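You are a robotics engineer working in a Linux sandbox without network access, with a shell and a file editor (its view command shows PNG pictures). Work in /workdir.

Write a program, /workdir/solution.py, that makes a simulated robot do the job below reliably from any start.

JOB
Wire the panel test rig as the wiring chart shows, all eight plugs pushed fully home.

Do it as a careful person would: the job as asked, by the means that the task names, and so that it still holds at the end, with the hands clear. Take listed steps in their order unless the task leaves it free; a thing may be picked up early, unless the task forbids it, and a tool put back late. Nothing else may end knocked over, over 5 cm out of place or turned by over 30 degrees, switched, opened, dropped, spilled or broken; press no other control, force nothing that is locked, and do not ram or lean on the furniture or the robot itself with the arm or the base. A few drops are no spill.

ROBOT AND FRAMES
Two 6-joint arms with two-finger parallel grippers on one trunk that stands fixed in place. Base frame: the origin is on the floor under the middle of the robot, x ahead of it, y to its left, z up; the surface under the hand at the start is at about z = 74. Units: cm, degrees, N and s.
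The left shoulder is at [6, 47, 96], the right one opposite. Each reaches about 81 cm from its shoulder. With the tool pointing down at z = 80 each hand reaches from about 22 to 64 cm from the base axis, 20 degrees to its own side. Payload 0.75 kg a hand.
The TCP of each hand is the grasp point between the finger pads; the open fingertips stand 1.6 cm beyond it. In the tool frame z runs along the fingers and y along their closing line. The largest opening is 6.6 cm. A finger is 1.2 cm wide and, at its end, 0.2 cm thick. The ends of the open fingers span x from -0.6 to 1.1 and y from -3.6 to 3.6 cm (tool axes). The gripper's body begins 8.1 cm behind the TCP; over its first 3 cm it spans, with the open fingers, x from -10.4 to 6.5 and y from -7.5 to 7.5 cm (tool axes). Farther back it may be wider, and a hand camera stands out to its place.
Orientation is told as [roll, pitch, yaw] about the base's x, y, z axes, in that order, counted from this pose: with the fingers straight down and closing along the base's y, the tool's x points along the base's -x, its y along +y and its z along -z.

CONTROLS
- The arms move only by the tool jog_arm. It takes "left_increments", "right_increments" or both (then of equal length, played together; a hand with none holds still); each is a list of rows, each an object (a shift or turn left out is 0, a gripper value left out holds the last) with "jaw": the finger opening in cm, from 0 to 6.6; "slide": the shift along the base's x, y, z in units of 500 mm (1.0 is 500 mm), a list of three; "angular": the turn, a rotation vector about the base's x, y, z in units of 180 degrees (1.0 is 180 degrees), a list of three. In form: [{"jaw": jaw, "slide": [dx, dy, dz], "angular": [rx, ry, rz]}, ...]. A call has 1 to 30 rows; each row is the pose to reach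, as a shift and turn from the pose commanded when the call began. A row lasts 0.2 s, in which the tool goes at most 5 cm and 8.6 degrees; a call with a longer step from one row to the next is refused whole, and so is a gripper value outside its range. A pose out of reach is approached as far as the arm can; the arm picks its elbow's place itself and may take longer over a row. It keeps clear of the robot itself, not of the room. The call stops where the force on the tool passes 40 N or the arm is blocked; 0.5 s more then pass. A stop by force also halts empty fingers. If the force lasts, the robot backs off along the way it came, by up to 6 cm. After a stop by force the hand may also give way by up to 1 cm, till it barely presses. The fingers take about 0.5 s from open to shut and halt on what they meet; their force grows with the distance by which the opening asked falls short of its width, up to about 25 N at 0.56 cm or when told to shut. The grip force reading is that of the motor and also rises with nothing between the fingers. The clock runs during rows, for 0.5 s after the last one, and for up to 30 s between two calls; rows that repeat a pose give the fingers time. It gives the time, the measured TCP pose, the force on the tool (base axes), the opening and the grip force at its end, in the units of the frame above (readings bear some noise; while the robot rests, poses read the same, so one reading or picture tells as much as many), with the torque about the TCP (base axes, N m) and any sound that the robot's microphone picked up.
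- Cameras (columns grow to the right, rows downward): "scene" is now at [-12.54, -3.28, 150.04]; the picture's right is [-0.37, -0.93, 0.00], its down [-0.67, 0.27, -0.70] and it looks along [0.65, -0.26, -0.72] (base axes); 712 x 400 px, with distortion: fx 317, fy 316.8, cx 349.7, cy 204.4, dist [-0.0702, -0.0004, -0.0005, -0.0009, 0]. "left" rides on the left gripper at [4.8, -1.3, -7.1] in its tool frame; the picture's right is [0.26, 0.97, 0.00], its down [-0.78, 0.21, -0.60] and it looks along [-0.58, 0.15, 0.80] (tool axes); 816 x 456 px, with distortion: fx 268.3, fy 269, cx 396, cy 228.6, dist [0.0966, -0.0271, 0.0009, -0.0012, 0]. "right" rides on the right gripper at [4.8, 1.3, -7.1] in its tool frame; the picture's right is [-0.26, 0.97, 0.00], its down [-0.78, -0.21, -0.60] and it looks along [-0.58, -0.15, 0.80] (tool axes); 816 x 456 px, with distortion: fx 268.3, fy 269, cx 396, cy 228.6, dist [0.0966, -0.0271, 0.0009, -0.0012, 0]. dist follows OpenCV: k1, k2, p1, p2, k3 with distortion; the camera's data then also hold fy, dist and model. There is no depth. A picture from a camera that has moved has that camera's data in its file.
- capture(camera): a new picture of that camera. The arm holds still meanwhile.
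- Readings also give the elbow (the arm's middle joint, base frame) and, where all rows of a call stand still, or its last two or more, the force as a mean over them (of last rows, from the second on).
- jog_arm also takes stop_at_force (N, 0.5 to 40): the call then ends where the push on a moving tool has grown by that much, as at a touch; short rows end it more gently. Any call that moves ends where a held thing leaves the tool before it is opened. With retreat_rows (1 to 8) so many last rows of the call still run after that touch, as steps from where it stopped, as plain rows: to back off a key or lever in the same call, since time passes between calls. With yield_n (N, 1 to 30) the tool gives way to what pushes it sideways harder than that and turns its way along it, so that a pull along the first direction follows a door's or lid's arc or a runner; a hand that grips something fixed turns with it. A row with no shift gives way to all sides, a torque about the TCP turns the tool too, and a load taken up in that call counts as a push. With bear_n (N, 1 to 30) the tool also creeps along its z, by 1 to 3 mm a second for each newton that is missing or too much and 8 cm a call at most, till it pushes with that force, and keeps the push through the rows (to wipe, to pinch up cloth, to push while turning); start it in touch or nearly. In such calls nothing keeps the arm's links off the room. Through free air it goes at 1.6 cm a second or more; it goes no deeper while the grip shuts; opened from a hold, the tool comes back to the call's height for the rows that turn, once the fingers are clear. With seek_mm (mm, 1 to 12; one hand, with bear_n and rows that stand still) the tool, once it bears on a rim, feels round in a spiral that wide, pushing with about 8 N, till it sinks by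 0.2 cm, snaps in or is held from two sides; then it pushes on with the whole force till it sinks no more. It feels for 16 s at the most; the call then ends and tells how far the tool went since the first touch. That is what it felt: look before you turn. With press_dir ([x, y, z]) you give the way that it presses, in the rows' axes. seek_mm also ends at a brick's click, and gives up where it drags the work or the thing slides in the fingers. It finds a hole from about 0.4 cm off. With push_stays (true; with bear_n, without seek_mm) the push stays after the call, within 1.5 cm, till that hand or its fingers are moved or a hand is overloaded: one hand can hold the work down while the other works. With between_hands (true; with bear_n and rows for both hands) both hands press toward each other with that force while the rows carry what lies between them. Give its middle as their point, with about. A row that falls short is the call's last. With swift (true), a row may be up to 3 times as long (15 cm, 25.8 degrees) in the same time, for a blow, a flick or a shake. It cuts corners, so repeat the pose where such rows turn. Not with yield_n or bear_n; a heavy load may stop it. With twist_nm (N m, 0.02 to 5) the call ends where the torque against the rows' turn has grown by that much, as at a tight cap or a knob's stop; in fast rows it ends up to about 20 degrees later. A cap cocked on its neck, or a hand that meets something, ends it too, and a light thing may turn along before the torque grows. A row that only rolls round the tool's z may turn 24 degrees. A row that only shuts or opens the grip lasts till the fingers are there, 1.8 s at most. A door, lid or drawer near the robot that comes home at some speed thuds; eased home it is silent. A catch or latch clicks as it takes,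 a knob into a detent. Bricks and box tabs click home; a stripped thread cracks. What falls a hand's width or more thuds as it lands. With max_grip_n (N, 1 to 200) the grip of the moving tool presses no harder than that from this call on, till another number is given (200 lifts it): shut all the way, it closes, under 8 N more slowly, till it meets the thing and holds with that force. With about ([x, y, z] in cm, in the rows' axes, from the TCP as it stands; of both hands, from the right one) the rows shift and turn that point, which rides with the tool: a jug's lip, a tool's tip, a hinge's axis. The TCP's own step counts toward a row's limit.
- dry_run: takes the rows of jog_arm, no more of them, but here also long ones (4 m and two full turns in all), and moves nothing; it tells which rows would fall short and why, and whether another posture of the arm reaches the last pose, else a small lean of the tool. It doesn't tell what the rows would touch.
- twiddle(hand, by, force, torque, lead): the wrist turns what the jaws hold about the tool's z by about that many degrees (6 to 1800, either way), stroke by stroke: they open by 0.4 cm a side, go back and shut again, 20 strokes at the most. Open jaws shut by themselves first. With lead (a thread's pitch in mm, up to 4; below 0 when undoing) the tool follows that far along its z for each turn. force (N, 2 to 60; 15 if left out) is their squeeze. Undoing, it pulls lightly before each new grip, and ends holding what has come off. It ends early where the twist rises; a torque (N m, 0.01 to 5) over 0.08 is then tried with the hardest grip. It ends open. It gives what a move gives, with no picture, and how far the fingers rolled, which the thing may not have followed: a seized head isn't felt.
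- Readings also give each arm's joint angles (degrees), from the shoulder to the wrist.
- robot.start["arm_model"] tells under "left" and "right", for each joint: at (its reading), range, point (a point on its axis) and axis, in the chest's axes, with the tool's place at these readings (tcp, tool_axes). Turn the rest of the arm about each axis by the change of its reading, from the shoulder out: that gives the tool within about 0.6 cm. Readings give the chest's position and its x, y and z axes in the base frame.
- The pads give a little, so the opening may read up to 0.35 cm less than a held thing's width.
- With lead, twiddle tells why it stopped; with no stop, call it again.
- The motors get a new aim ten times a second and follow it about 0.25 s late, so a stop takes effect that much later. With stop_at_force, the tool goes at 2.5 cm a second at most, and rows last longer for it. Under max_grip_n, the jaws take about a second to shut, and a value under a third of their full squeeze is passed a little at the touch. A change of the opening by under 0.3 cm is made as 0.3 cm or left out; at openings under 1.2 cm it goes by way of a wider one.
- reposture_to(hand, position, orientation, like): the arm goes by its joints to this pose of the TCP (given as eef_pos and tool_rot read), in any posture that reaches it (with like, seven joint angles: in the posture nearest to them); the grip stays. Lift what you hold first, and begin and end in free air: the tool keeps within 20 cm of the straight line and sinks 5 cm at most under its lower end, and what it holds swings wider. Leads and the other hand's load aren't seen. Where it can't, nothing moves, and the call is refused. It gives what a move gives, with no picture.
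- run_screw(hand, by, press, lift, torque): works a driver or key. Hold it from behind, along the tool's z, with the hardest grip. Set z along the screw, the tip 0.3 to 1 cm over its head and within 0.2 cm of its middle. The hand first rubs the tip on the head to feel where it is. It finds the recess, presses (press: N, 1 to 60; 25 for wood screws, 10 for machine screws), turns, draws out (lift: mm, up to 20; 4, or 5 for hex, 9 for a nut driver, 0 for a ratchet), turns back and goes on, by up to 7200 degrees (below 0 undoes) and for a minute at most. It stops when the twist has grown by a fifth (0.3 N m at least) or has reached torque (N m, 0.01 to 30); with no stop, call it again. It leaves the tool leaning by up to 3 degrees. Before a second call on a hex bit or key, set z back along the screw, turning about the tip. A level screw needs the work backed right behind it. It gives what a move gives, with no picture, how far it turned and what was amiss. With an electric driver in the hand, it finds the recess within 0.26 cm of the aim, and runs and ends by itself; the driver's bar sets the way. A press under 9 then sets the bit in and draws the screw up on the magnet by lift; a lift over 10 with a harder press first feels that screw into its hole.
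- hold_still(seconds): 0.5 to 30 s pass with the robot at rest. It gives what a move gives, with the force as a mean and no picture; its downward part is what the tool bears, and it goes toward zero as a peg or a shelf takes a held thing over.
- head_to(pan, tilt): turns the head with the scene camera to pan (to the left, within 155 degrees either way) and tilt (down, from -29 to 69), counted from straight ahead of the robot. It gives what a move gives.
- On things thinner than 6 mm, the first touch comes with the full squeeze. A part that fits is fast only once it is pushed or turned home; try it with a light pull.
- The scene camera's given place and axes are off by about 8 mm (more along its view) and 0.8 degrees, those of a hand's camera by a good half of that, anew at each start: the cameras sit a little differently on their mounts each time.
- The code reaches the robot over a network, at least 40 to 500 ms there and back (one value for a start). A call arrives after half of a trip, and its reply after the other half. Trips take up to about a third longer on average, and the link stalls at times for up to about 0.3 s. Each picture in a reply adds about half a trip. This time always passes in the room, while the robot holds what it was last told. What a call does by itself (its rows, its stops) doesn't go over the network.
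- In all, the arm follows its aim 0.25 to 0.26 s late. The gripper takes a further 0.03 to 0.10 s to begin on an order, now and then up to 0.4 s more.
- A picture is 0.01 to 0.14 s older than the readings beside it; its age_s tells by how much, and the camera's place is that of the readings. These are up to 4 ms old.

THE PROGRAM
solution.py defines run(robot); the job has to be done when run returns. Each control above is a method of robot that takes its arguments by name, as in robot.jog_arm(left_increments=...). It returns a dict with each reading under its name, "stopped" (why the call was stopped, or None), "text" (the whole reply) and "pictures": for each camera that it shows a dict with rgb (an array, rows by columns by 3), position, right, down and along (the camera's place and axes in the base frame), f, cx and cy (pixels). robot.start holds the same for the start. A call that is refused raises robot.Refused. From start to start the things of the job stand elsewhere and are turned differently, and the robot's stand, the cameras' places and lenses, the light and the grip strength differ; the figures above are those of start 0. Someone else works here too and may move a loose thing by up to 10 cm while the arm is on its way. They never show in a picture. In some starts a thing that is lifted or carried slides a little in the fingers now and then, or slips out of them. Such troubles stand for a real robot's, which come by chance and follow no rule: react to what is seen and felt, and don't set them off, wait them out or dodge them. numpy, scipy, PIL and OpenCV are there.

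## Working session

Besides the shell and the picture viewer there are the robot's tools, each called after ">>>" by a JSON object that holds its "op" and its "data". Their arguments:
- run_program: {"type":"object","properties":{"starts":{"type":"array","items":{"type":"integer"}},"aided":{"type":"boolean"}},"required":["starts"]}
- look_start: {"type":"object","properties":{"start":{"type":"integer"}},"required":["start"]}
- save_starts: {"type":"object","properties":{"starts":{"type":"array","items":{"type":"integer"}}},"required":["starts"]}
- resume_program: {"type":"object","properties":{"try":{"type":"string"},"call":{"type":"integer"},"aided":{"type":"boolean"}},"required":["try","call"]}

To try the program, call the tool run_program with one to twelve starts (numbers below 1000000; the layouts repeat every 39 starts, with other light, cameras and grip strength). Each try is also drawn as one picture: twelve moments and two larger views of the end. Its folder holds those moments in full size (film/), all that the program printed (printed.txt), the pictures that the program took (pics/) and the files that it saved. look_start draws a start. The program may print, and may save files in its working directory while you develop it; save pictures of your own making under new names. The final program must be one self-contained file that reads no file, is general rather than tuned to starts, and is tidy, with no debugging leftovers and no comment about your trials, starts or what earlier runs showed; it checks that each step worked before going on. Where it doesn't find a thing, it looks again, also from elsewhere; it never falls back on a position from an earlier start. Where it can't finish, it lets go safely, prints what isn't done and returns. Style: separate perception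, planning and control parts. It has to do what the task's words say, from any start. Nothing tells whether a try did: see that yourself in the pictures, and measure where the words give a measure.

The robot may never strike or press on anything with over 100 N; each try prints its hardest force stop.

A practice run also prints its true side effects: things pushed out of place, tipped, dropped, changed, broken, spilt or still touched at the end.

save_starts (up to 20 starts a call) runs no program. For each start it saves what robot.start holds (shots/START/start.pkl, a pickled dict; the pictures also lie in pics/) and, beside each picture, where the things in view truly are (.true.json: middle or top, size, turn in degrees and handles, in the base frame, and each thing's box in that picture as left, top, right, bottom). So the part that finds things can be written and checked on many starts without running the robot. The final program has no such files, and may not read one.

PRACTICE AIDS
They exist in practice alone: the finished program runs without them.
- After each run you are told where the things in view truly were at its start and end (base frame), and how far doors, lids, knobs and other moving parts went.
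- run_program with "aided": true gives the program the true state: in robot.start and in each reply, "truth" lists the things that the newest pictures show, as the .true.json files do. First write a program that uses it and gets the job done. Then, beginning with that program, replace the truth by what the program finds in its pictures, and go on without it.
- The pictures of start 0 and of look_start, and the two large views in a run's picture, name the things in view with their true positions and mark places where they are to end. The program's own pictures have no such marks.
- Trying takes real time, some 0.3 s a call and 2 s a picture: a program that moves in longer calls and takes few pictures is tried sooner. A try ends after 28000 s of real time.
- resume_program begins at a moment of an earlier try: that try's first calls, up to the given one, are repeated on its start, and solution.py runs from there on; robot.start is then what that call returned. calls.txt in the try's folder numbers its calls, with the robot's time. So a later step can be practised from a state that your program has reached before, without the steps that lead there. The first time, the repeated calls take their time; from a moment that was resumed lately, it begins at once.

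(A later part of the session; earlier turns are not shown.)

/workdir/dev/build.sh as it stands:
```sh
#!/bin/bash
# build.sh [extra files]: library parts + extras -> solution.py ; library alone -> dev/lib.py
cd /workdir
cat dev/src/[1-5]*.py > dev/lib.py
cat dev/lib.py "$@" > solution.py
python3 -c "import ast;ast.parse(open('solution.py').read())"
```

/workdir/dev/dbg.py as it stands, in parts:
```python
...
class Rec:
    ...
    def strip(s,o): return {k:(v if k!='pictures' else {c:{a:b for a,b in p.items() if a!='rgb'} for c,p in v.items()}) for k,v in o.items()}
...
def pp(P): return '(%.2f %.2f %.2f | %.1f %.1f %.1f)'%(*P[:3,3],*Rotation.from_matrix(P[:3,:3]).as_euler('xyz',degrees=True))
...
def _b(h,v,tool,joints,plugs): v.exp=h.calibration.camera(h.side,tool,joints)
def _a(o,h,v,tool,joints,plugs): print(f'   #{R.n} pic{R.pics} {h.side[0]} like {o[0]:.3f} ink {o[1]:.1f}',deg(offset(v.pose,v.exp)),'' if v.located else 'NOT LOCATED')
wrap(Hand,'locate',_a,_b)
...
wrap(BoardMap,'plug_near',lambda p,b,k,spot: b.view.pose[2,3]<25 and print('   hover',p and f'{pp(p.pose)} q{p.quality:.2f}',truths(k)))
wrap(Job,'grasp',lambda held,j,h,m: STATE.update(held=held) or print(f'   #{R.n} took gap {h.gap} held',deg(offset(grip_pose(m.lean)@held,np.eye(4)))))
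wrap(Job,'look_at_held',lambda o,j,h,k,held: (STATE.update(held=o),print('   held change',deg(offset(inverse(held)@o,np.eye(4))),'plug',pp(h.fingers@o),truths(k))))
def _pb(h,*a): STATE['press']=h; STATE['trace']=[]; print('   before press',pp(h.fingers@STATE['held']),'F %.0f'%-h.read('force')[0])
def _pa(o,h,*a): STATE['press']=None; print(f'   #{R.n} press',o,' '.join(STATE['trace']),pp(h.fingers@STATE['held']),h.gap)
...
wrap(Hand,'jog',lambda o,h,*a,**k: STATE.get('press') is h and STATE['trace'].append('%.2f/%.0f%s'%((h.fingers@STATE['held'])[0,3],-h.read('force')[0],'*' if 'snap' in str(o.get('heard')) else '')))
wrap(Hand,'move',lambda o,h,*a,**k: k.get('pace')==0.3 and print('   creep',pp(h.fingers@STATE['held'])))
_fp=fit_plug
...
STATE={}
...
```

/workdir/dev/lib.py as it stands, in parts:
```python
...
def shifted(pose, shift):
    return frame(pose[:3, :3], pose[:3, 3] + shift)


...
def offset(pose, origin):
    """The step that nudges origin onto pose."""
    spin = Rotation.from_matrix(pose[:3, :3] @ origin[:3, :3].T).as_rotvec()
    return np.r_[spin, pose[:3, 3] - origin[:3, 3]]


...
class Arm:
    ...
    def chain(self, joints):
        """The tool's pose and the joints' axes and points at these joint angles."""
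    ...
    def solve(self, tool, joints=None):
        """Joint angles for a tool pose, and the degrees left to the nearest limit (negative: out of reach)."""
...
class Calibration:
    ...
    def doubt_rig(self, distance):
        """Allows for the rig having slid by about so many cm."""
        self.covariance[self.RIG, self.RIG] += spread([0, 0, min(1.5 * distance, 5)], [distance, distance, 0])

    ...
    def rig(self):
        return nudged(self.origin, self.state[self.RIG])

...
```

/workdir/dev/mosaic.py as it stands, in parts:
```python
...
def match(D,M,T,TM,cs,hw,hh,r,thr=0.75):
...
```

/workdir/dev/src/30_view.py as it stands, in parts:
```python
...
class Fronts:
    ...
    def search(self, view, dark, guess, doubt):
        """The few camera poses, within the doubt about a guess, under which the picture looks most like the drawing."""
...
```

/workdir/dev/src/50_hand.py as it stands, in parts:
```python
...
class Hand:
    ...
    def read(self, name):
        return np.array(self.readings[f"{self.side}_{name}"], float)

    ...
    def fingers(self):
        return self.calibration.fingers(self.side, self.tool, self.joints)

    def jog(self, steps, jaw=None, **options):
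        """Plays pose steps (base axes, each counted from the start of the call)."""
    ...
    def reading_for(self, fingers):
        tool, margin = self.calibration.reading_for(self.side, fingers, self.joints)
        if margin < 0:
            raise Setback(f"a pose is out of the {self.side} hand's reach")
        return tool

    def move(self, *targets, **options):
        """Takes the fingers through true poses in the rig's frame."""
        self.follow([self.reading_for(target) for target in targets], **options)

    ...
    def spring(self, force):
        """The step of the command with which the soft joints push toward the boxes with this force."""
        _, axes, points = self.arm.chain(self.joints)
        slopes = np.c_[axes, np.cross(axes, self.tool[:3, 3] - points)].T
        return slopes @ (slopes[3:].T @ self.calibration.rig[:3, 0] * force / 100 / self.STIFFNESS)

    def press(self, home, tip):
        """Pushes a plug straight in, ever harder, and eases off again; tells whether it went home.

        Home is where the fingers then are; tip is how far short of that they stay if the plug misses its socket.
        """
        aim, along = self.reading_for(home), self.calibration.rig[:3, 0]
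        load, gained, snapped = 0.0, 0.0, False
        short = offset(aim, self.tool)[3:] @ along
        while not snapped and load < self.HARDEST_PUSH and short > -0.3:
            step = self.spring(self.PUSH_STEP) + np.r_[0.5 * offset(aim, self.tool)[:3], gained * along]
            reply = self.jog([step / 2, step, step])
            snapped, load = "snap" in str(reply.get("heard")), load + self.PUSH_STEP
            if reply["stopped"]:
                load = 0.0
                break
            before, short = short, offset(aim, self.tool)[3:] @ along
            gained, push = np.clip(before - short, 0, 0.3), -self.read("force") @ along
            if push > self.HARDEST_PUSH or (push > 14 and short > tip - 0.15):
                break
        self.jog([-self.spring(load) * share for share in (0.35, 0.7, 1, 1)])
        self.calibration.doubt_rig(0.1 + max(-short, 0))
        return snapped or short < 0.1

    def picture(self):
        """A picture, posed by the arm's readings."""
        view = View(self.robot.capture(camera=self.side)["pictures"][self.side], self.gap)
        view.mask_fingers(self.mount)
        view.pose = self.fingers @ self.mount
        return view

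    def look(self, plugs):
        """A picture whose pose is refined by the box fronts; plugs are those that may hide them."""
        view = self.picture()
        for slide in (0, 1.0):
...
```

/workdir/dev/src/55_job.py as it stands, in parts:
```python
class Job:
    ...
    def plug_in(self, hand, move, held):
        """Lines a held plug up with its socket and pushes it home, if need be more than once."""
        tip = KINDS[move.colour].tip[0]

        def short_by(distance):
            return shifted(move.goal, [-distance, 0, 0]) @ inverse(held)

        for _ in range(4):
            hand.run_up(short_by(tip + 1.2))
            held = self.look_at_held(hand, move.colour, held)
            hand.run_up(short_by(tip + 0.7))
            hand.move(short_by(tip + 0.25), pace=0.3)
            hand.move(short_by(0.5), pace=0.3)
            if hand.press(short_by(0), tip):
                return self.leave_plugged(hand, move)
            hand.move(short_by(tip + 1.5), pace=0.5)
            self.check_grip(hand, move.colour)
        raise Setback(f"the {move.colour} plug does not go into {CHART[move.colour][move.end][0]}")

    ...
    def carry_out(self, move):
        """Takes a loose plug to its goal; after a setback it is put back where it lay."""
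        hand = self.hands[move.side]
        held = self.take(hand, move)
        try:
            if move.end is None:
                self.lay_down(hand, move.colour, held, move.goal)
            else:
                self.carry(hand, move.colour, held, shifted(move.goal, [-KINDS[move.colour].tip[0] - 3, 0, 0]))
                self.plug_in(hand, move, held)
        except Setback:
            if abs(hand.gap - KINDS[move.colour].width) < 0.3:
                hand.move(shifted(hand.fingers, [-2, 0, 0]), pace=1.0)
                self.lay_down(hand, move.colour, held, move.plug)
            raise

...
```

```bash
cd /workdir; python3 - <<'E'
p='dev/src/50_hand.py'; s=open(p).read()
old=s[s.index("        aim, along = self.reading_for(home)"):s.index("    def picture(self")]
new='''        aim, along = self.reading_for(home), self.calibration.rig[:3, 0]
        load, gained, snapped = 0.0, 0.0, False
        miss = offset(aim, self.tool)
        while not snapped and load < self.HARDEST_PUSH:
            short, push = miss[3:] @ along, -self.read("force") @ along
            at_mouth = short > tip - 0.25
            if short < -0.3 or push > self.HARDEST_PUSH or (at_mouth and load > 12):
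                break
            steering = np.r_[0.5 * miss[:3], gained * along + 1.5 * at_mouth * (miss[3:] - short * along)]
            step = self.spring(self.PUSH_STEP) + steering
            reply = self.jog([step / 2, step, step])
            snapped, load, miss = "snap" in str(reply.get("heard")), load + self.PUSH_STEP, offset(aim, self.tool)
            gained = np.clip(short - miss[3:] @ along, 0, 0.3)
            if reply["stopped"]:
                load = 0.0
                break
        self.jog([-self.spring(load) * share for share in (0.35, 0.7, 1, 1)])
        self.calibration.doubt_rig(0.1 + max(-miss[3:] @ along, 0))
        return snapped or miss[3:] @ along < 0.1

    def draw_back(self, distance):
        """Goes straight away from the boxes; each joint first takes up its play."""
        here = self.arm.chain(self.joints)[0]
        way = self.arm.solve(shifted(here, -distance * self.calibration.rig[:3, 0]), self.joints)[0] - self.joints
        begin = self.joints + 0.7 * self.PLAY * np.sign(way)
        self.jog([offset(self.arm.chain(begin + share * way)[0], here) for share in np.linspace(0, 1, 6)])

'''
s=s.replace(old,new)
open(p,'w').write(s)
p='dev/src/55_job.py'; s=open(p).read()
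s=s.replace('''            hand.move(short_by(tip + 0.25), pace=0.3)
            hand.move(short_by(0.5), pace=0.3)
''','''            for distance in (0.35, 0.1, -0.2):
                hand.move(short_by(tip + distance), pace=0.2)
''')
s=s.replace("            hand.move(short_by(tip + 1.5), pace=0.5)\n","            hand.draw_back(2.0)\n")
s=s.replace("                hand.move(shifted(hand.fingers, [-2, 0, 0]), pace=1.0)\n","                hand.draw_back(2.0)\n")
open(p,'w').write(s)
p='dev/dbg.py'; s=open(p).read()
s=s.replace("k.get('pace')==0.3 and print('   creep',pp(h.fingers@STATE['held'])))","k.get('pace')==0.2 and print('   creep (%.2f %.2f %.2f)'%tuple((h.fingers@STATE['held'])[:3,3]),end=''))")
open(p,'w').write(s)
E
cat > dev/brief.sh <<'E'
#!/bin/bash
# brief.sh RUN : the short story of each try
for d in /workdir/runs/$1*; do echo "== $(basename $d)"; python3 - $d <<'P'
import sys,re
o=[];m=''
for l in open(sys.argv[1]+'/printed.txt'):
    l=l.rstrip()
    if l.startswith('MOVE'):
        g=re.match(r'MOVE (\w)\w* (\w)\w* lean (\d+) \((\S+) (\S+) \S+ \| \S+ \S+ (\S+)\) -> \((\S+) (\S+) \S+ \| (\S+) .* end (\w+)',l)
        o.append(' '+(f"{g[1]}{g[2].upper()}{'' if g[3]=='20' else '/'+g[3]}({float(g[4]):.0f},{float(g[5]):.0f},{float(g[6]):.0f})"+(f">({float(g[7]):.0f},{float(g[8]):.0f})" if g[10]=='None' else '!') if g else 'NOMOVE'))
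    elif ' press ' in l and '#' in l:
        t=re.findall(r'(-?\d+\.\d+)/(-?\d+)(\*?)',l); o.append(f"[{'ok' if 'True' in l else 'MISS'} {len(t)-1}st {max(int(a[1]) for a in t)}N {t[-1][0]}{'*' if '*' in l else ''}]")
    elif 'inspect' in l:
        g=re.search(r'\((\S+) .* q(\S+)',l)
        if float(g[1])<-.12 or float(g[2])<.7: o.append(f'<insp {g[1]} q{g[2]}>')
    elif 'hover' in l:
        g=re.search(r' q(\S+)',l)
        if not g or float(g[1])<.85: o.append(f'<hover {g and g[1]}>')
    elif 'heldfit' in l:
        if float(l.split('q')[1])<.6: o.append('<'+l.strip()+'>')
    elif 'held change' in l:
        v=[float(a) for a in re.search(r'\[(.*?)\]',l)[1].split()]
        if abs(v[1])>4 or max(map(abs,v[3:]))>.25: o.append(f'<held {v[1]:.0f}deg {v[3]:.2f} {v[5]:.2f}>')
    elif 'NOT LOCATED' in l:
        g=re.search(r'(pic\d+) \w like (\S+) ink (\S+)',l)
        if float(g[3])>.3: o.append(f'<{g[1]} like {g[2]} ink {g[3]}>')
    elif ' like ' in l or 'took gap' in l or 'survey' in l or 'before press' in l or l.startswith('rig'): pass
    else: o.append('\n  '+l[:220]+'\n')
print(''.join(o).replace('\n\n','\n'))
P
done
E
chmod +x dev/brief.sh; dev/brief.sh 014; dev/build.sh dev/dbg.py
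```

```text
== 014_start37
 rR(-6,4,-0)!
     creep (-1.34 9.14 3.21 | 29.9 -0.2 0.3)
     creep (-0.82 9.08 3.09 | 29.8 0.5 -0.1)
[ok 5st 25N -0.01*] wR(-6,-5,-1)!
     creep (-1.13 -7.17 3.18 | -0.3 -0.0 0.2)
     creep (-0.96 -7.14 3.17 | 0.1 0.7 -0.3)
[ok 5st 22N -0.03*] bL(-6,22,-1)>(-13,9) bL(-6,32,13)>(-8,18) bL(-13,9,-36)>(-15,2) bL(-7,17,-0)>(-12,10) bR(-15,2,-28)>(-13,-10) bR(-12,10,13)!
     creep (-1.25 -1.70 3.30 | 0.1 0.1 -0.1)
     creep (-0.83 -1.65 3.24 | -0.2 0.3 0.0)
[MISS 2st 16N -0.81]
     creep (-1.11 -1.75 3.15 | -0.0 -0.0 0.2)
     creep (-0.85 -1.69 3.24 | 0.2 0.3 -0.0)
[ok 6st 25N 0.04*] bR(-12,-12,-30)!
     creep (-1.22 -17.96 3.16 | -0.1 0.1 -0.0)
     creep (-0.87 -17.82 3.22 | -0.2 0.5 0.1)
[ok 5st 21N 0.03*] rL(-6,13,-4)!
     creep (-1.26 27.40 3.10 | -0.2 0.1 0.2)
     creep (-0.86 27.36 3.15 | 0.6 0.6 -0.3)
[ok 5st 20N -0.01*] yR(-7,-23,-1)>(-10,-9) yR(-7,-32,-22)>(-15,-18) yR(-10,-10,15)>(-15,9) yR(-15,-19,-34)!
     creep (-1.67 3.69 3.03 | 15.0 -0.1 0.2)
     creep (-1.22 3.94 3.14 | 14.3 0.8 -0.0)
[ok 5st 23N 0.04*] yL(-15,10,42)!
     creep (-1.68 17.48 3.22 | 0.2 0.1 0.2)
     creep (-1.30 17.38 3.12 | 0.4 0.6 0.1)
[MISS 2st 18N -1.24]<held -7deg -0.02 0.23>
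     creep (-1.65 17.52 3.18 | 0.2 0.1 -0.2)
     creep (-1.21 17.32 3.14 | 0.5 0.7 0.2)
[ok 8st 30N 0.37*] wR(-6,-14,3)!
     creep (-1.21 -24.91 3.21 | 0.1 -0.1 0.0)
     creep (-0.83 -24.98 3.19 | -0.1 0.4 0.1)
[ok 4st 17N -0.07*]
  All eight plugs are home.
  calls 359 pics 79 cpu 41 time 682.8
```

>>> {"op": "run_program", "data": {"starts": [11,0,21], "aided": true}}

```text
start 11: the program ran to its end; ended at 880 s after 513 calls; force stops 0; side effects: none; picture: runs/015_start11/film.png
truly, at the start (base frame, cm): blue signal lead middle [23.7, 14.5, 75.3]; blue plug middle [33.8, 19.0, 75.6], turned -90.0 degrees; blue plug middle [33.8, 10.0, 75.6], turned -90.0 degrees; red power lead middle [23.7, -3.5, 75.3]; red plug middle [33.9, 1.0, 75.6], turned -90.0 degrees; red plug middle [33.9, -8.0, 75.6], turned -90.0 degrees; white lamp lead middle [23.7, -21.5, 75.3]; white plug middle [33.8, -17.0, 75.6], turned -90.0 degrees; white plug middle [33.8, -26.0, 75.6], turned -90.0 degrees; yellow keypad lead middle [23.7, -39.5, 75.3]; yellow plug middle [34.1, -35.0, 75.6], turned -90.0 degrees; yellow plug middle [34.1, -44.0, 75.6], turned -90.0 degrees; panel test rig middle [32.8, -12.5, 78.3], turned -90.0 degrees; wiring chart middle [60.8, -21.2, 87.3], turned -92.0 degrees
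truly, at the end (base frame, cm): blue signal lead middle [30.6, -22.7, 76.5]; blue plug middle [40.4, -14.4, 78.2], turned -89.0 degrees; blue plug middle [40.4, -30.5, 78.2], turned -90.0 degrees; red power lead middle [30.9, 5.7, 76.4]; red plug middle [40.4, 15.0, 78.2], turned -89.0 degrees; red plug middle [40.4, -3.5, 78.2], turned -90.0 degrees; white lamp lead middle [30.7, -28.4, 76.6]; white plug middle [40.4, -19.7, 78.1], turned -90.0 degrees; white plug middle [40.4, -37.5, 78.2], turned -90.0 degrees; yellow keypad lead middle [27.3, 0.9, 75.9]; yellow plug middle [40.6, 5.0, 78.2], turned -90.0 degrees; yellow plug middle [33.4, -8.9, 75.6], turned -114.0 degrees; panel test rig middle [32.8, -12.5, 78.3], turned -90.0 degrees; wiring chart middle [60.8, -21.2, 87.3], turned -92.0 degrees
-34 90)
   #465 took gap 1.08 held [ 0.    0.09  0.   -0.09  0.   -0.09]
   #471 pic109 l like 0.933 ink 3.0 [ 0.   -0.02 -0.    0.   -0.    0.  ] 
   #472 pic110 r like 0.758 ink 5.5 [0. 0. 0. 0. 0. 0.] NOT LOCATED
#472 t=798 pic110 survey y(-7.3,3.1,-24,q1.0) y(-7.1,3.2,-23,q1.0) w(-6.1,-13.6,3,q1.0)
MOVE white right lean 20 (-6.10 -13.56 0.60 | -0.1 0.0 3.4) -> (0.00 -25.00 3.20 | 0.0 0.0 0.0) end 1
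   #474 pic111 r like 0.962 ink 3.6 [-0.08  0.07 -0.09 -0.02 -0.02 -0.01] 
   hover (-6.36 -13.52 0.60 | 0.0 0.1 4.4) q1.00 TRUE (-1.35 -7.20 3.10|0 92) (-7.75 -13.60 0.60|5 90)
   #478 took gap 1.47 held [ 0.    0.36  0.   -0.21  0.   -0.08]
   #481 pic112 r like 0.989 ink 2.3 [ 0.07  0.02 -0.06  0.04  0.01  0.  ] 
   heldfit q0.60
   held change [ 0.02  0.5   0.02 -0.1   0.   -0.02] plug (-2.78 -25.07 2.86 | -0.2 1.2 -0.2) TRUE (-1.35 -7.20 3.10|0 92) (-4.05 -25.10 2.80|0 89)
   creep (-1.31 -24.96 3.18)   creep (-1.05 -24.99 3.19)   creep (-0.97 -25.00 3.18)   before press (-0.97 -25.00 3.18 | -0.2 0.2 0.2) F 12
   #490 press True -0.74/9 -0.57/14 -0.50/17 -0.21/15* -0.09/5 (-0.09 -25.01 3.21 | 0.3 -0.3 -0.3) 1.47
   #494 pic113 r like 0.968 ink 3.8 [ 0.1  -0.02  0.08  0.01  0.01  0.01] 
   inspect white (-0.04 -24.99 3.20 | 2.2 0.1 -0.2) q0.88 TRUE (-1.35 -7.20 3.10|0 92) (-1.35 -25.00 3.20|0 91)
   #497 pic114 r like 0.952 ink 6.4 [-0.07 -0.06 -0.09  0.01 -0.01  0.04] 
   inspect red (0.02 9.00 3.20 | -1.3 0.0 -0.4) q1.00 TRUE (-1.35 27.50 3.20|1 90) (-1.35 9.00 3.20|0 90)
   #500 pic115 r like 0.965 ink 7.1 [ 0.01 -0.04 -0.01 -0.02  0.   -0.02] 
   inspect white (-0.06 -7.20 3.21 | 0.3 -0.1 0.2) q0.84 TRUE (-1.35 -7.20 3.10|0 92) (-1.35 -25.00 3.20|0 91)
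   #503 pic116 r like 0.958 ink 7.5 [-0.01  0.13 -0.04  0.04  0.02  0.03] 
   inspect blue (0.00 -17.99 3.20 | 1.1 -0.2 -0.3) q1.00 TRUE (-1.35 -1.90 3.20|1 91) (-1.35 -18.00 3.20|0 91)
   #506 pic117 r like 0.940 ink 8.8 [ 0.   -0.   -0.04  0.   -0.    0.03] 
   inspect blue (-0.02 -1.80 3.20 | 1.9 -0.0 1.3) q1.00 TRUE (-1.35 -1.90 3.20|1 91) (-1.35 -18.00 3.20|0 91)
   #509 pic118 l like 0.991 ink 3.7 [ 0.1  -0.09 -0.04 -0.11 -0.03 -0.03] 
   inspect red (0.00 27.50 3.20 | 0.5 0.0 0.6) q1.00 TRUE (-1.35 27.50 3.20|1 90) (-1.35 9.00 3.20|0 90)
   #512 pic119 l like 0.990 ink 7.2 [ 0.09  0.14  0.07  0.09 -0.01  0.02] 
   inspect yellow (0.01 17.50 3.20 | -0.0 -0.0 0.1) q1.00 TRUE (-1.15 17.50 3.20|0 90) (-8.35 3.60 0.60|-24 90)
Not done: yellow plug in tester KEYS.
calls 513 pics 119 cpu 65 time 879.6

start 0: the program ran to its end; ended at 1024 s after 583 calls; force stops 0; side effects: none; picture: runs/015_start0/film.png
truly, at the start (base frame, cm): blue signal lead middle [40.0, 5.8, 75.3]; blue plug middle [50.2, 10.2, 75.6], turned -90.0 degrees; blue plug middle [50.2, 1.2, 75.6], turned -90.0 degrees; red power lead middle [40.0, -12.3, 75.3]; red plug middle [50.2, -7.8, 75.6], turned -90.0 degrees; red plug middle [50.2, -16.8, 75.6], turned -90.0 degrees; white lamp lead middle [40.0, -30.2, 75.3]; white plug middle [50.1, -25.8, 75.6], turned -90.0 degrees; white plug middle [50.1, -34.8, 75.6], turned -90.0 degrees; yellow keypad lead middle [39.9, -48.2, 75.3]; yellow plug middle [50.4, -43.8, 75.6], turned -90.0 degrees; yellow plug middle [50.4, -52.8, 75.6], turned -90.0 degrees; panel test rig middle [49.1, -21.3, 78.3], turned -90.0 degrees
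truly, at the end (base frame, cm): blue signal lead middle [46.9, -31.5, 76.5]; blue plug middle [56.7, -23.1, 78.2], turned -89.0 degrees; blue plug middle [56.7, -39.3, 78.2], turned -90.0 degrees; red power lead middle [41.9, -11.2, 75.8]; red plug middle [42.8, 0.4, 75.6], turned -43.0 degrees; red plug middle [56.7, -12.3, 78.2], turned -90.0 degrees; white lamp lead middle [47.0, -37.1, 76.6]; white plug middle [56.7, -28.5, 78.2], turned -90.0 degrees; white plug middle [56.6, -46.3, 78.2], turned -90.0 degrees; yellow keypad lead middle [46.8, -10.5, 76.7]; yellow plug middle [56.9, -3.8, 78.2], turned -90.0 degrees; yellow plug middle [56.9, -17.5, 78.2], turned -90.0 degrees; panel test rig middle [49.1, -21.3, 78.3], turned -90.0 degrees
0 | -0.2 0.2 3.9) q0.98 TRUE (-1.35 -7.20 3.20|0 91) (-7.85 -13.60 0.60|4 90)
   #534 took gap 1.52 held [ 0.    0.41  0.   -0.31  0.   -0.16]
   #537 pic121 r like 0.990 ink 2.4 [ 0.14  0.07 -0.07  0.04  0.04  0.04] 
   heldfit q0.54
   held change [ 0.03 -1.3  -0.07  0.03  0.    0.09] plug (-2.63 -24.88 2.79 | 0.2 -0.5 -0.1) TRUE (-1.35 -7.20 3.20|0 91) (-3.95 -24.80 2.70|0 90)
   creep (-1.21 -25.04 3.16)   creep (-1.07 -25.05 3.16)   creep (-0.95 -24.97 3.00)   before press (-0.95 -24.97 3.00 | 0.3 0.3 -0.2) F 10
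   #547 press False -0.97/11 -0.96/12 -0.95/14 -0.94/13 -0.90/14 -0.92/1 (-0.92 -24.99 3.10 | 0.1 0.1 -0.1) 1.48
   #550 pic122 r like 0.991 ink 1.6 [ 0.15  0.04 -0.11  0.02 -0.04 -0.01] 
   heldfit q0.72
   held change [ 0.04  4.92 -0.05 -0.02  0.   -0.18] plug (-2.46 -24.56 3.64 | 0.2 4.0 -0.1) TRUE (-1.35 -7.20 3.20|0 91) (-3.75 -24.60 3.70|0 86)
   creep (-1.25 -25.10 3.23)   creep (-0.99 -25.09 3.18)   creep (-0.84 -25.02 3.21)   before press (-0.84 -25.02 3.21 | 0.1 0.0 -0.1) F 8
   #560 press True -0.71/8 -0.65/15 -0.59/16 -0.45/22 -0.14/17* -0.08/3 (-0.08 -25.03 3.22 | 0.0 -0.3 -0.2) 1.48
   #564 pic123 r like 0.983 ink 4.1 [ 0.01  0.01 -0.13 -0.02  0.04 -0.03] 
   inspect white (-0.08 -25.00 3.21 | 0.8 -0.2 -0.3) q0.86 TRUE (-1.35 -7.20 3.20|0 91) (-1.45 -25.00 3.20|0 91)
   #567 pic124 r like 0.974 ink 7.8 [ 0.06 -0.14 -0.01 -0.02  0.05  0.  ] 
   inspect red (0.00 8.99 3.20 | -0.9 -0.1 0.0) q1.00 TRUE (-15.25 21.70 0.60|47 90) (-1.35 9.00 3.20|0 91)
   #570 pic125 r like 0.976 ink 10.3 [ 0.05  0.07  0.   -0.    0.   -0.02] 
   inspect white (-0.03 -7.21 3.20 | -0.1 -0.1 0.1) q0.82 TRUE (-1.35 -7.20 3.20|0 91) (-1.45 -25.00 3.20|0 91)
   #573 pic126 r like 0.988 ink 8.5 [-0.02  0.14  0.01  0.02  0.03  0.08] 
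   inspect blue (0.01 -18.01 3.20 | 0.2 -0.1 -0.1) q1.00 TRUE (-1.35 -1.80 3.20|1 91) (-1.35 -18.00 3.20|0 91)
   #576 pic127 r like 0.984 ink 13.5 [ 0.1   0.01  0.05 -0.02  0.   -0.01] 
   inspect blue (-0.02 -1.82 3.20 | -0.7 -0.1 0.6) q1.00 TRUE (-1.35 -1.80 3.20|1 91) (-1.35 -18.00 3.20|0 91)
   #579 pic128 r like 0.973 ink 12.5 [-0.05 -0.1  -0.1   0.07 -0.01 -0.03] 
   inspect yellow (0.01 3.79 3.20 | -1.7 0.0 -0.3) q1.00 TRUE (-1.15 17.50 3.20|0 90) (-1.15 3.80 3.20|0 90)
   #582 pic129 r like 0.991 ink 5.9 [-0.   -0.06 -0.01 -0.   -0.03 -0.05] 
   inspect yellow (0.02 17.51 3.20 | 28.5 0.1 0.1) q1.00 TRUE (-1.15 17.50 3.20|0 90) (-1.15 3.80 3.20|0 90)
Not done: red plug in supply OUT.
calls 583 pics 129 cpu 69 time 1023.6

start 21: the program ran to its end; ended at 602 s after 353 calls; force stops 0; side effects: none; picture: runs/015_start21/film.png
truly, at the start (base frame, cm): blue signal lead middle [27.5, 24.2, 75.3]; blue plug middle [37.6, 28.7, 75.6], turned -90.0 degrees; blue plug middle [37.7, 19.7, 75.6], turned -90.0 degrees; red power lead middle [27.5, 6.2, 75.3]; red plug middle [37.7, 10.7, 75.6], turned -90.0 degrees; red plug middle [37.7, 1.7, 75.6], turned -90.0 degrees; white lamp lead middle [27.6, -11.8, 75.3]; white plug middle [37.7, -7.3, 75.6], turned -90.0 degrees; white plug middle [37.8, -16.3, 75.6], turned -90.0 degrees; yellow keypad lead middle [27.6, -29.8, 75.3]; yellow plug middle [38.0, -25.3, 75.6], turned -90.0 degrees; yellow plug middle [38.1, -34.3, 75.6], turned -90.0 degrees; panel test rig middle [36.7, -2.8, 78.3], turned -90.0 degrees; wiring chart middle [65.9, 2.2, 87.3], turned -90.0 degrees
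truly, at the end (base frame, cm): blue signal lead middle [34.6, -12.9, 76.5]; blue plug middle [44.3, -4.5, 78.2], turned -90.0 degrees; blue plug middle [44.3, -20.8, 78.2], turned -90.0 degrees; red power lead middle [34.7, 15.4, 76.4]; red plug middle [44.2, 24.8, 78.2], turned -90.0 degrees; red plug middle [44.3, 6.3, 78.2], turned -90.0 degrees; white lamp lead middle [34.7, -18.7, 76.6]; white plug middle [44.3, -9.9, 78.2], turned -90.0 degrees; white plug middle [44.3, -27.7, 78.2], turned -90.0 degrees; yellow keypad lead middle [34.3, 8.0, 76.5]; yellow plug middle [44.5, 14.8, 78.2], turned -90.0 degrees; yellow plug middle [44.5, 1.1, 78.2], turned -90.0 degrees; panel test rig middle [36.7, -2.8, 78.3], turned -90.0 degrees
7 r like 0.910 ink 5.7 [ 0.03  0.04 -0.05 -0.04  0.02 -0.  ] 
#307 t=510 pic67 survey w(-6.4,-13.6,2,q1.0) w(-6.4,-13.5,3,q0.9)
MOVE white right lean 20 (-6.41 -13.56 0.60 | 0.0 0.1 2.2) -> (0.00 -25.00 3.20 | 0.0 0.0 0.0) end 1
   #309 pic68 r like 0.988 ink 3.5 [ 0.03 -0.03  0.08 -0.01 -0.01 -0.01] 
   hover (-6.44 -13.52 0.60 | -0.4 0.2 3.4) q0.98 TRUE (-1.35 -7.10 3.20|0 91) (-7.75 -13.60 0.60|4 90)
   #313 took gap 1.47 held [ 0.   -0.03  0.   -0.21  0.   -0.04]
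   #316 pic69 r like 0.987 ink 1.0 [ 0.04 -0.02 -0.01  0.04  0.02  0.  ] 
   heldfit q0.72
   held change [ 0.01  0.46 -0.03  0.07  0.   -0.05] plug (-2.59 -25.31 2.72 | -0.1 1.3 -0.6) TRUE (-1.35 -7.10 3.20|0 91) (-3.85 -25.30 2.70|0 89)
   creep (-1.23 -24.92 3.17)   creep (-1.02 -24.99 3.20)   creep (-0.84 -25.02 3.21)   before press (-0.84 -25.02 3.21 | -0.3 0.1 0.3) F 6
   #327 press True -0.76/8 -0.59/10 -0.54/15 -0.47/18 -0.40/21 0.00/18* 0.01/4 (0.01 -25.00 3.22 | 0.2 -0.4 -0.2) 1.47
   #331 pic70 r like 0.987 ink 4.7 [ 0.05  0.03  0.01 -0.02 -0.03 -0.02] 
   inspect white (-0.00 -25.00 3.19 | -0.4 0.2 -0.2) q0.88 TRUE (-1.35 -7.10 3.20|0 91) (-1.35 -24.90 3.20|0 90)
   #334 pic71 l like 0.990 ink 7.7 [-0.07  0.07  0.04 -0.03 -0.   -0.  ] 
   inspect red (0.01 9.00 3.20 | -0.0 -0.0 -0.2) q1.00 TRUE (-1.45 27.60 3.20|0 90) (-1.35 9.10 3.20|0 90)
   #337 pic72 r like 0.990 ink 7.1 [-0.12  0.14 -0.07  0.01 -0.01  0.03] 
   inspect white (-0.02 -7.21 3.20 | -1.3 -0.1 -0.2) q0.86 TRUE (-1.35 -7.10 3.20|0 91) (-1.35 -24.90 3.20|0 90)
   #340 pic73 r like 0.986 ink 8.3 [-0.01  0.17  0.03  0.05  0.02  0.06] 
   inspect blue (0.01 -18.01 3.20 | -0.5 0.1 -0.1) q1.00 TRUE (-1.35 -1.70 3.20|0 90) (-1.35 -18.00 3.20|0 90)
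   #343 pic74 r like 0.984 ink 11.5 [ 0.03  0.    0.05  0.02 -0.01 -0.03] 
   inspect blue (0.01 -1.80 3.20 | 0.2 -0.1 0.1) q1.00 TRUE (-1.35 -1.70 3.20|0 90) (-1.35 -18.00 3.20|0 90)
   #346 pic75 l like 0.991 ink 6.1 [-0.04  0.08 -0.05  0.03  0.04  0.  ] 
   inspect red (0.02 27.50 3.20 | 2.0 0.1 0.4) q1.00 TRUE (-1.45 27.60 3.20|0 90) (-1.35 9.10 3.20|0 90)
   #349 pic76 l like 0.990 ink 8.5 [-0.02  0.06 -0.02 -0.   -0.02  0.02] 
   inspect yellow (0.02 17.50 3.20 | 1.7 0.0 0.2) q1.00 TRUE (-1.15 17.60 3.20|0 90) (-1.15 3.90 3.20|0 90)
   #352 pic77 l like 0.988 ink 12.1 [ 0.12 -0.08  0.13  0.   -0.01  0.03] 
   inspect yellow (0.02 3.80 3.20 | -0.1 -0.1 0.0) q1.00 TRUE (-1.15 17.60 3.20|0 90) (-1.15 3.90 3.20|0 90)
All eight plugs are home.
calls 353 pics 77 cpu 43 time 602.0
```

```bash
cd /workdir; dev/brief.sh 015
```

```text
== 015_start0
<pic5 like 0.913 ink 0.9><pic7 like 0.917 ink 0.9> rR(-7,4,1)![ok 6st 25N 0.00*] wR(-6,-5,-0)![ok 5st 25N -0.02*] bL/30(-6,23,0)>(-15,19) bL(-7,32,2)>(-12,24) bR(-15,19,-20)>(-8,-3)
     #101 ['stopped in row 8 (right hand): the held thing left the tool; the commanded pose is now the measured one']
  Setback: stopped in row 8 (right hand): the held thing left the tool; the commanded pose is now the measured one.
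 bL(-12,24,-27)>(-15,22) bR(-13,16,-10)>(-8,-3) bR(-14,23,46)>(-5,3)
     #141 ['stopped in row 8 (right hand): the held thing left the tool; the commanded pose is now the measured one']
  Setback: stopped in row 8 (right hand): the held thing left the tool; the commanded pose is now the measured one.
 bR/30(-12,22,39)>(-5,3) bR/30(-8,-2,-18)![ok 6st 26N 0.04*] bR/30(-5,3,37)![ok 6st 18N 0.06*] rR(-6,14,-2)>(-15,21) rR(-15,22,50)>(-12,19) rR(-12,21,33)>(-15,21) rR(-15,22,49)>(-12,19) rR(-12,21,33)>(-15,21) rR(-15,22,50)>(-12,19) rR(-12,20,31)>(-15,21) rR(-15,22,49)>(-12,19) rR(-12,20,24)>(-15,21) rR(-15,22,48)>(-12,19) rR(-12,20,31)>(-15,21) rR(-15,22,48)>(-12,19) rR(-12,20,25)>(-15,21) rR(-15,22,46)>(-12,19) rR(-12,20,25)>(-15,21) rR(-15,22,47)>(-12,19) rR(-12,20,24)>(-15,21) yR(-7,-23,-1)>(-10,-9)<pic103 like 0.870 ink 7.9> yR(-6,-32,-24)>(-15,-18) yR(-10,-10,12)>(-13,9) yR(-15,-19,-40)![ok 6st 20N 0.02*]<pic114 like 0.870 ink 6.8> yR(-13,9,25)![ok 5st 22N 0.04*]<pic119 like 0.877 ink 6.7> wR(-7,-14,2)!<heldfit q0.54>[MISS 5st 14N -0.92]<held 5deg -0.02 -0.18>[ok 5st 22N -0.08*]
  Not done: red plug in supply OUT.
  calls 583 pics 129 cpu 69 time 1023.6

== 015_start11
<pic2 like 0.735 ink 22.1> rR(-6,5,1)![ok 5st 19N 0.02*] wR(-6,-5,-0)![ok 6st 20N -0.06*]<pic18 like 0.856 ink 9.5> bL/0(-6,22,-1)>(-13,9)<pic21 like 0.848 ink 9.3> bL(-6,32,13)>(-8,18)<pic24 like 0.847 ink 9.3> bR/0(-13,9,-37)>(-5,-2)<pic27 like 0.862 ink 9.7> bR(-6,18,19)>(-5,3)<pic30 like 0.838 ink 9.6> bR(-5,-2,-6)![ok 6st 20N 0.03*]<pic35 like 0.868 ink 7.3> bR(-5,3,38)![ok 8st 23N 0.05*]<pic40 like 0.779 ink 5.3> rL(-6,14,-3)!<hover None>
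  Setback: the red plug is not where it was.
<pic43 like 0.748 ink 5.2> rL(-6,14,-2)!<hover None>
  Setback: the red plug is not where it was.
<pic46 like 0.761 ink 5.1> rL(-6,14,-3)![ok 5st 16N 0.02*]<pic51 like 0.729 ink 5.2> yR(-6,-23,-2)>(-8,-10)<pic54 like 0.788 ink 5.2> yR(-7,-32,-27)>(-8,-21)<pic57 like 0.802 ink 5.2> yR/0(-7,-10,24)>(-8,6)<pic60 like 0.790 ink 5.2> yR/0(-7,-21,-37)>(-8,1)<pic63 like 0.789 ink 5.2> yR/0(-8,5,9)>(-8,14)<pic66 like 0.750 ink 5.1> yL(-7,14,8)![ok 6st 15N -0.05*]<pic71 like 0.681 ink 5.3><pic71 like 0.682 ink 5.3>
  Setback: the rig is not where it was.
<pic77 like 0.798 ink 5.3> yR/0(-7,1,-28)>(-8,4)<pic80 like 0.784 ink 5.3> yR/0(-7,3,-24)>(-8,1)<pic83 like 0.796 ink 5.3> yR/0(-7,0,-34)>(-8,4)<pic86 like 0.778 ink 5.3> yR/0(-7,3,-22)>(-8,1)<pic89 like 0.783 ink 5.3> yR/0(-7,0,-34)>(-8,4)<pic92 like 0.767 ink 5.2> yR/0(-7,3,-24)>(-8,1)<pic95 like 0.745 ink 5.3> yR/0(-8,-0,-36)>(-8,4)<pic98 like 0.739 ink 5.4> yR/0(-7,3,-23)>(-8,1)<pic101 like 0.743 ink 5.4> yR/0(-8,0,-35)>(-8,4)<pic104 like 0.730 ink 5.4> yR/0(-7,3,-24)>(-8,1)<pic107 like 0.757 ink 5.3> yR/0(-7,0,-35)>(-8,4)<pic110 like 0.758 ink 5.5> wR(-6,-14,3)![ok 4st 17N -0.09*]
  Not done: yellow plug in tester KEYS.
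  calls 513 pics 119 cpu 65 time 879.6

== 015_start21
 rL(-6,5,1)![ok 6st 23N 0.00*] wR(-6,-4,1)![ok 6st 19N -0.03*] bL(-6,22,-1)>(-8,18) bL(-6,31,-0)>(-8,23) bL(-7,18,-11)>(-8,-2) bL(-7,24,32)>(-5,4) bR(-8,-2,-21)![ok 6st 18N 0.01*] bR(-5,3,39)![ok 5st 20N 0.00*] rL(-6,13,-8)![ok 6st 20N 0.02*] yR(-7,-22,0)>(-10,-10) yR/0(-7,-32,-24)>(-15,-19) yR(-10,-10,17)>(-10,5) yR/0(-15,-20,-44)>(-10,1) yL(-10,5,10)![ok 6st 20N -0.01*] yL(-9,0,-37)![ok 6st 25N -0.06*] wR(-6,-14,2)![ok 6st 21N 0.01*]
  All eight plugs are home.
  calls 353 pics 77 cpu 43 time 602.0
```

```bash
cd /workdir; python3 dev/rv.py 015_start11 2 0.9 2 71 41 44 47 70; grep -A12 "MOVE blue right lean 20 (-1[45]" runs/015_start0/printed.txt | cut -c1-200 | head -40
```

```text
MOVE blue right lean 20 (-14.69 18.62 0.60 | -0.1 -0.1 -20.0) -> (-7.69 -2.70 0.60 | 0.0 0.0 -30.0) end None
   #96 pic25 r like 0.936 ink 11.9 [-0.1   0.08  0.05  0.07 -0.04 -0.07] 
   hover (-14.70 18.64 0.59 | 0.1 0.3 -19.7) q1.00 TRUE (-13.65 24.30 0.60|-25 90) (-15.95 19.20 0.60|-20 90)
   #100 took gap 2.48 held [ 0.    0.12  0.   -0.1   0.   -0.05]
   #101 ['stopped in row 8 (right hand): the held thing left the tool; the commanded pose is now the measured one']
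Setback: stopped in row 8 (right hand): the held thing left the tool; the commanded pose is now the measured one.
   #107 pic26 l like 0.938 ink 1.7 [ 0.02 -0.02  0.01  0.01  0.01  0.01] 
   #108 pic27 r like 0.924 ink 9.0 [ 0.09 -0.08 -0.05  0.    0.02  0.03] 
#108 t=175 pic27 survey r(-6.4,13.4,-8,q1.0) b(-13.2,16.1,-24,q0.8) b(-12.3,23.6,-28,q0.9) r(-6.4,13.6,-3,q0.9) y(-6.5,-31.5,0,q1.0) y(-6.5,-22.5,-1,q1.0) b(-12.3,23.6,-27,q1.0) b(-13.2,16.0,-24,q0.9)
MOVE blue left lean 20 (-12.32 23.62 0.60 | -0.2 0.0 -27.2) -> (-15.00 22.00 0.60 | 0.0 0.0 0.0) end None
   #110 pic28 l like 0.975 ink 7.7 [ 0.1   0.02 -0.07  0.05 -0.01  0.01] 
   hover (-12.35 23.64 0.59 | -0.1 0.2 -28.2) q1.00 TRUE (-13.55 24.30 0.60|-28 90) (-14.55 16.70 0.60|-23 90)
   #114 took gap 2.48 held [ 0.    0.37  0.   -0.27  0.   -0.3 ]
```

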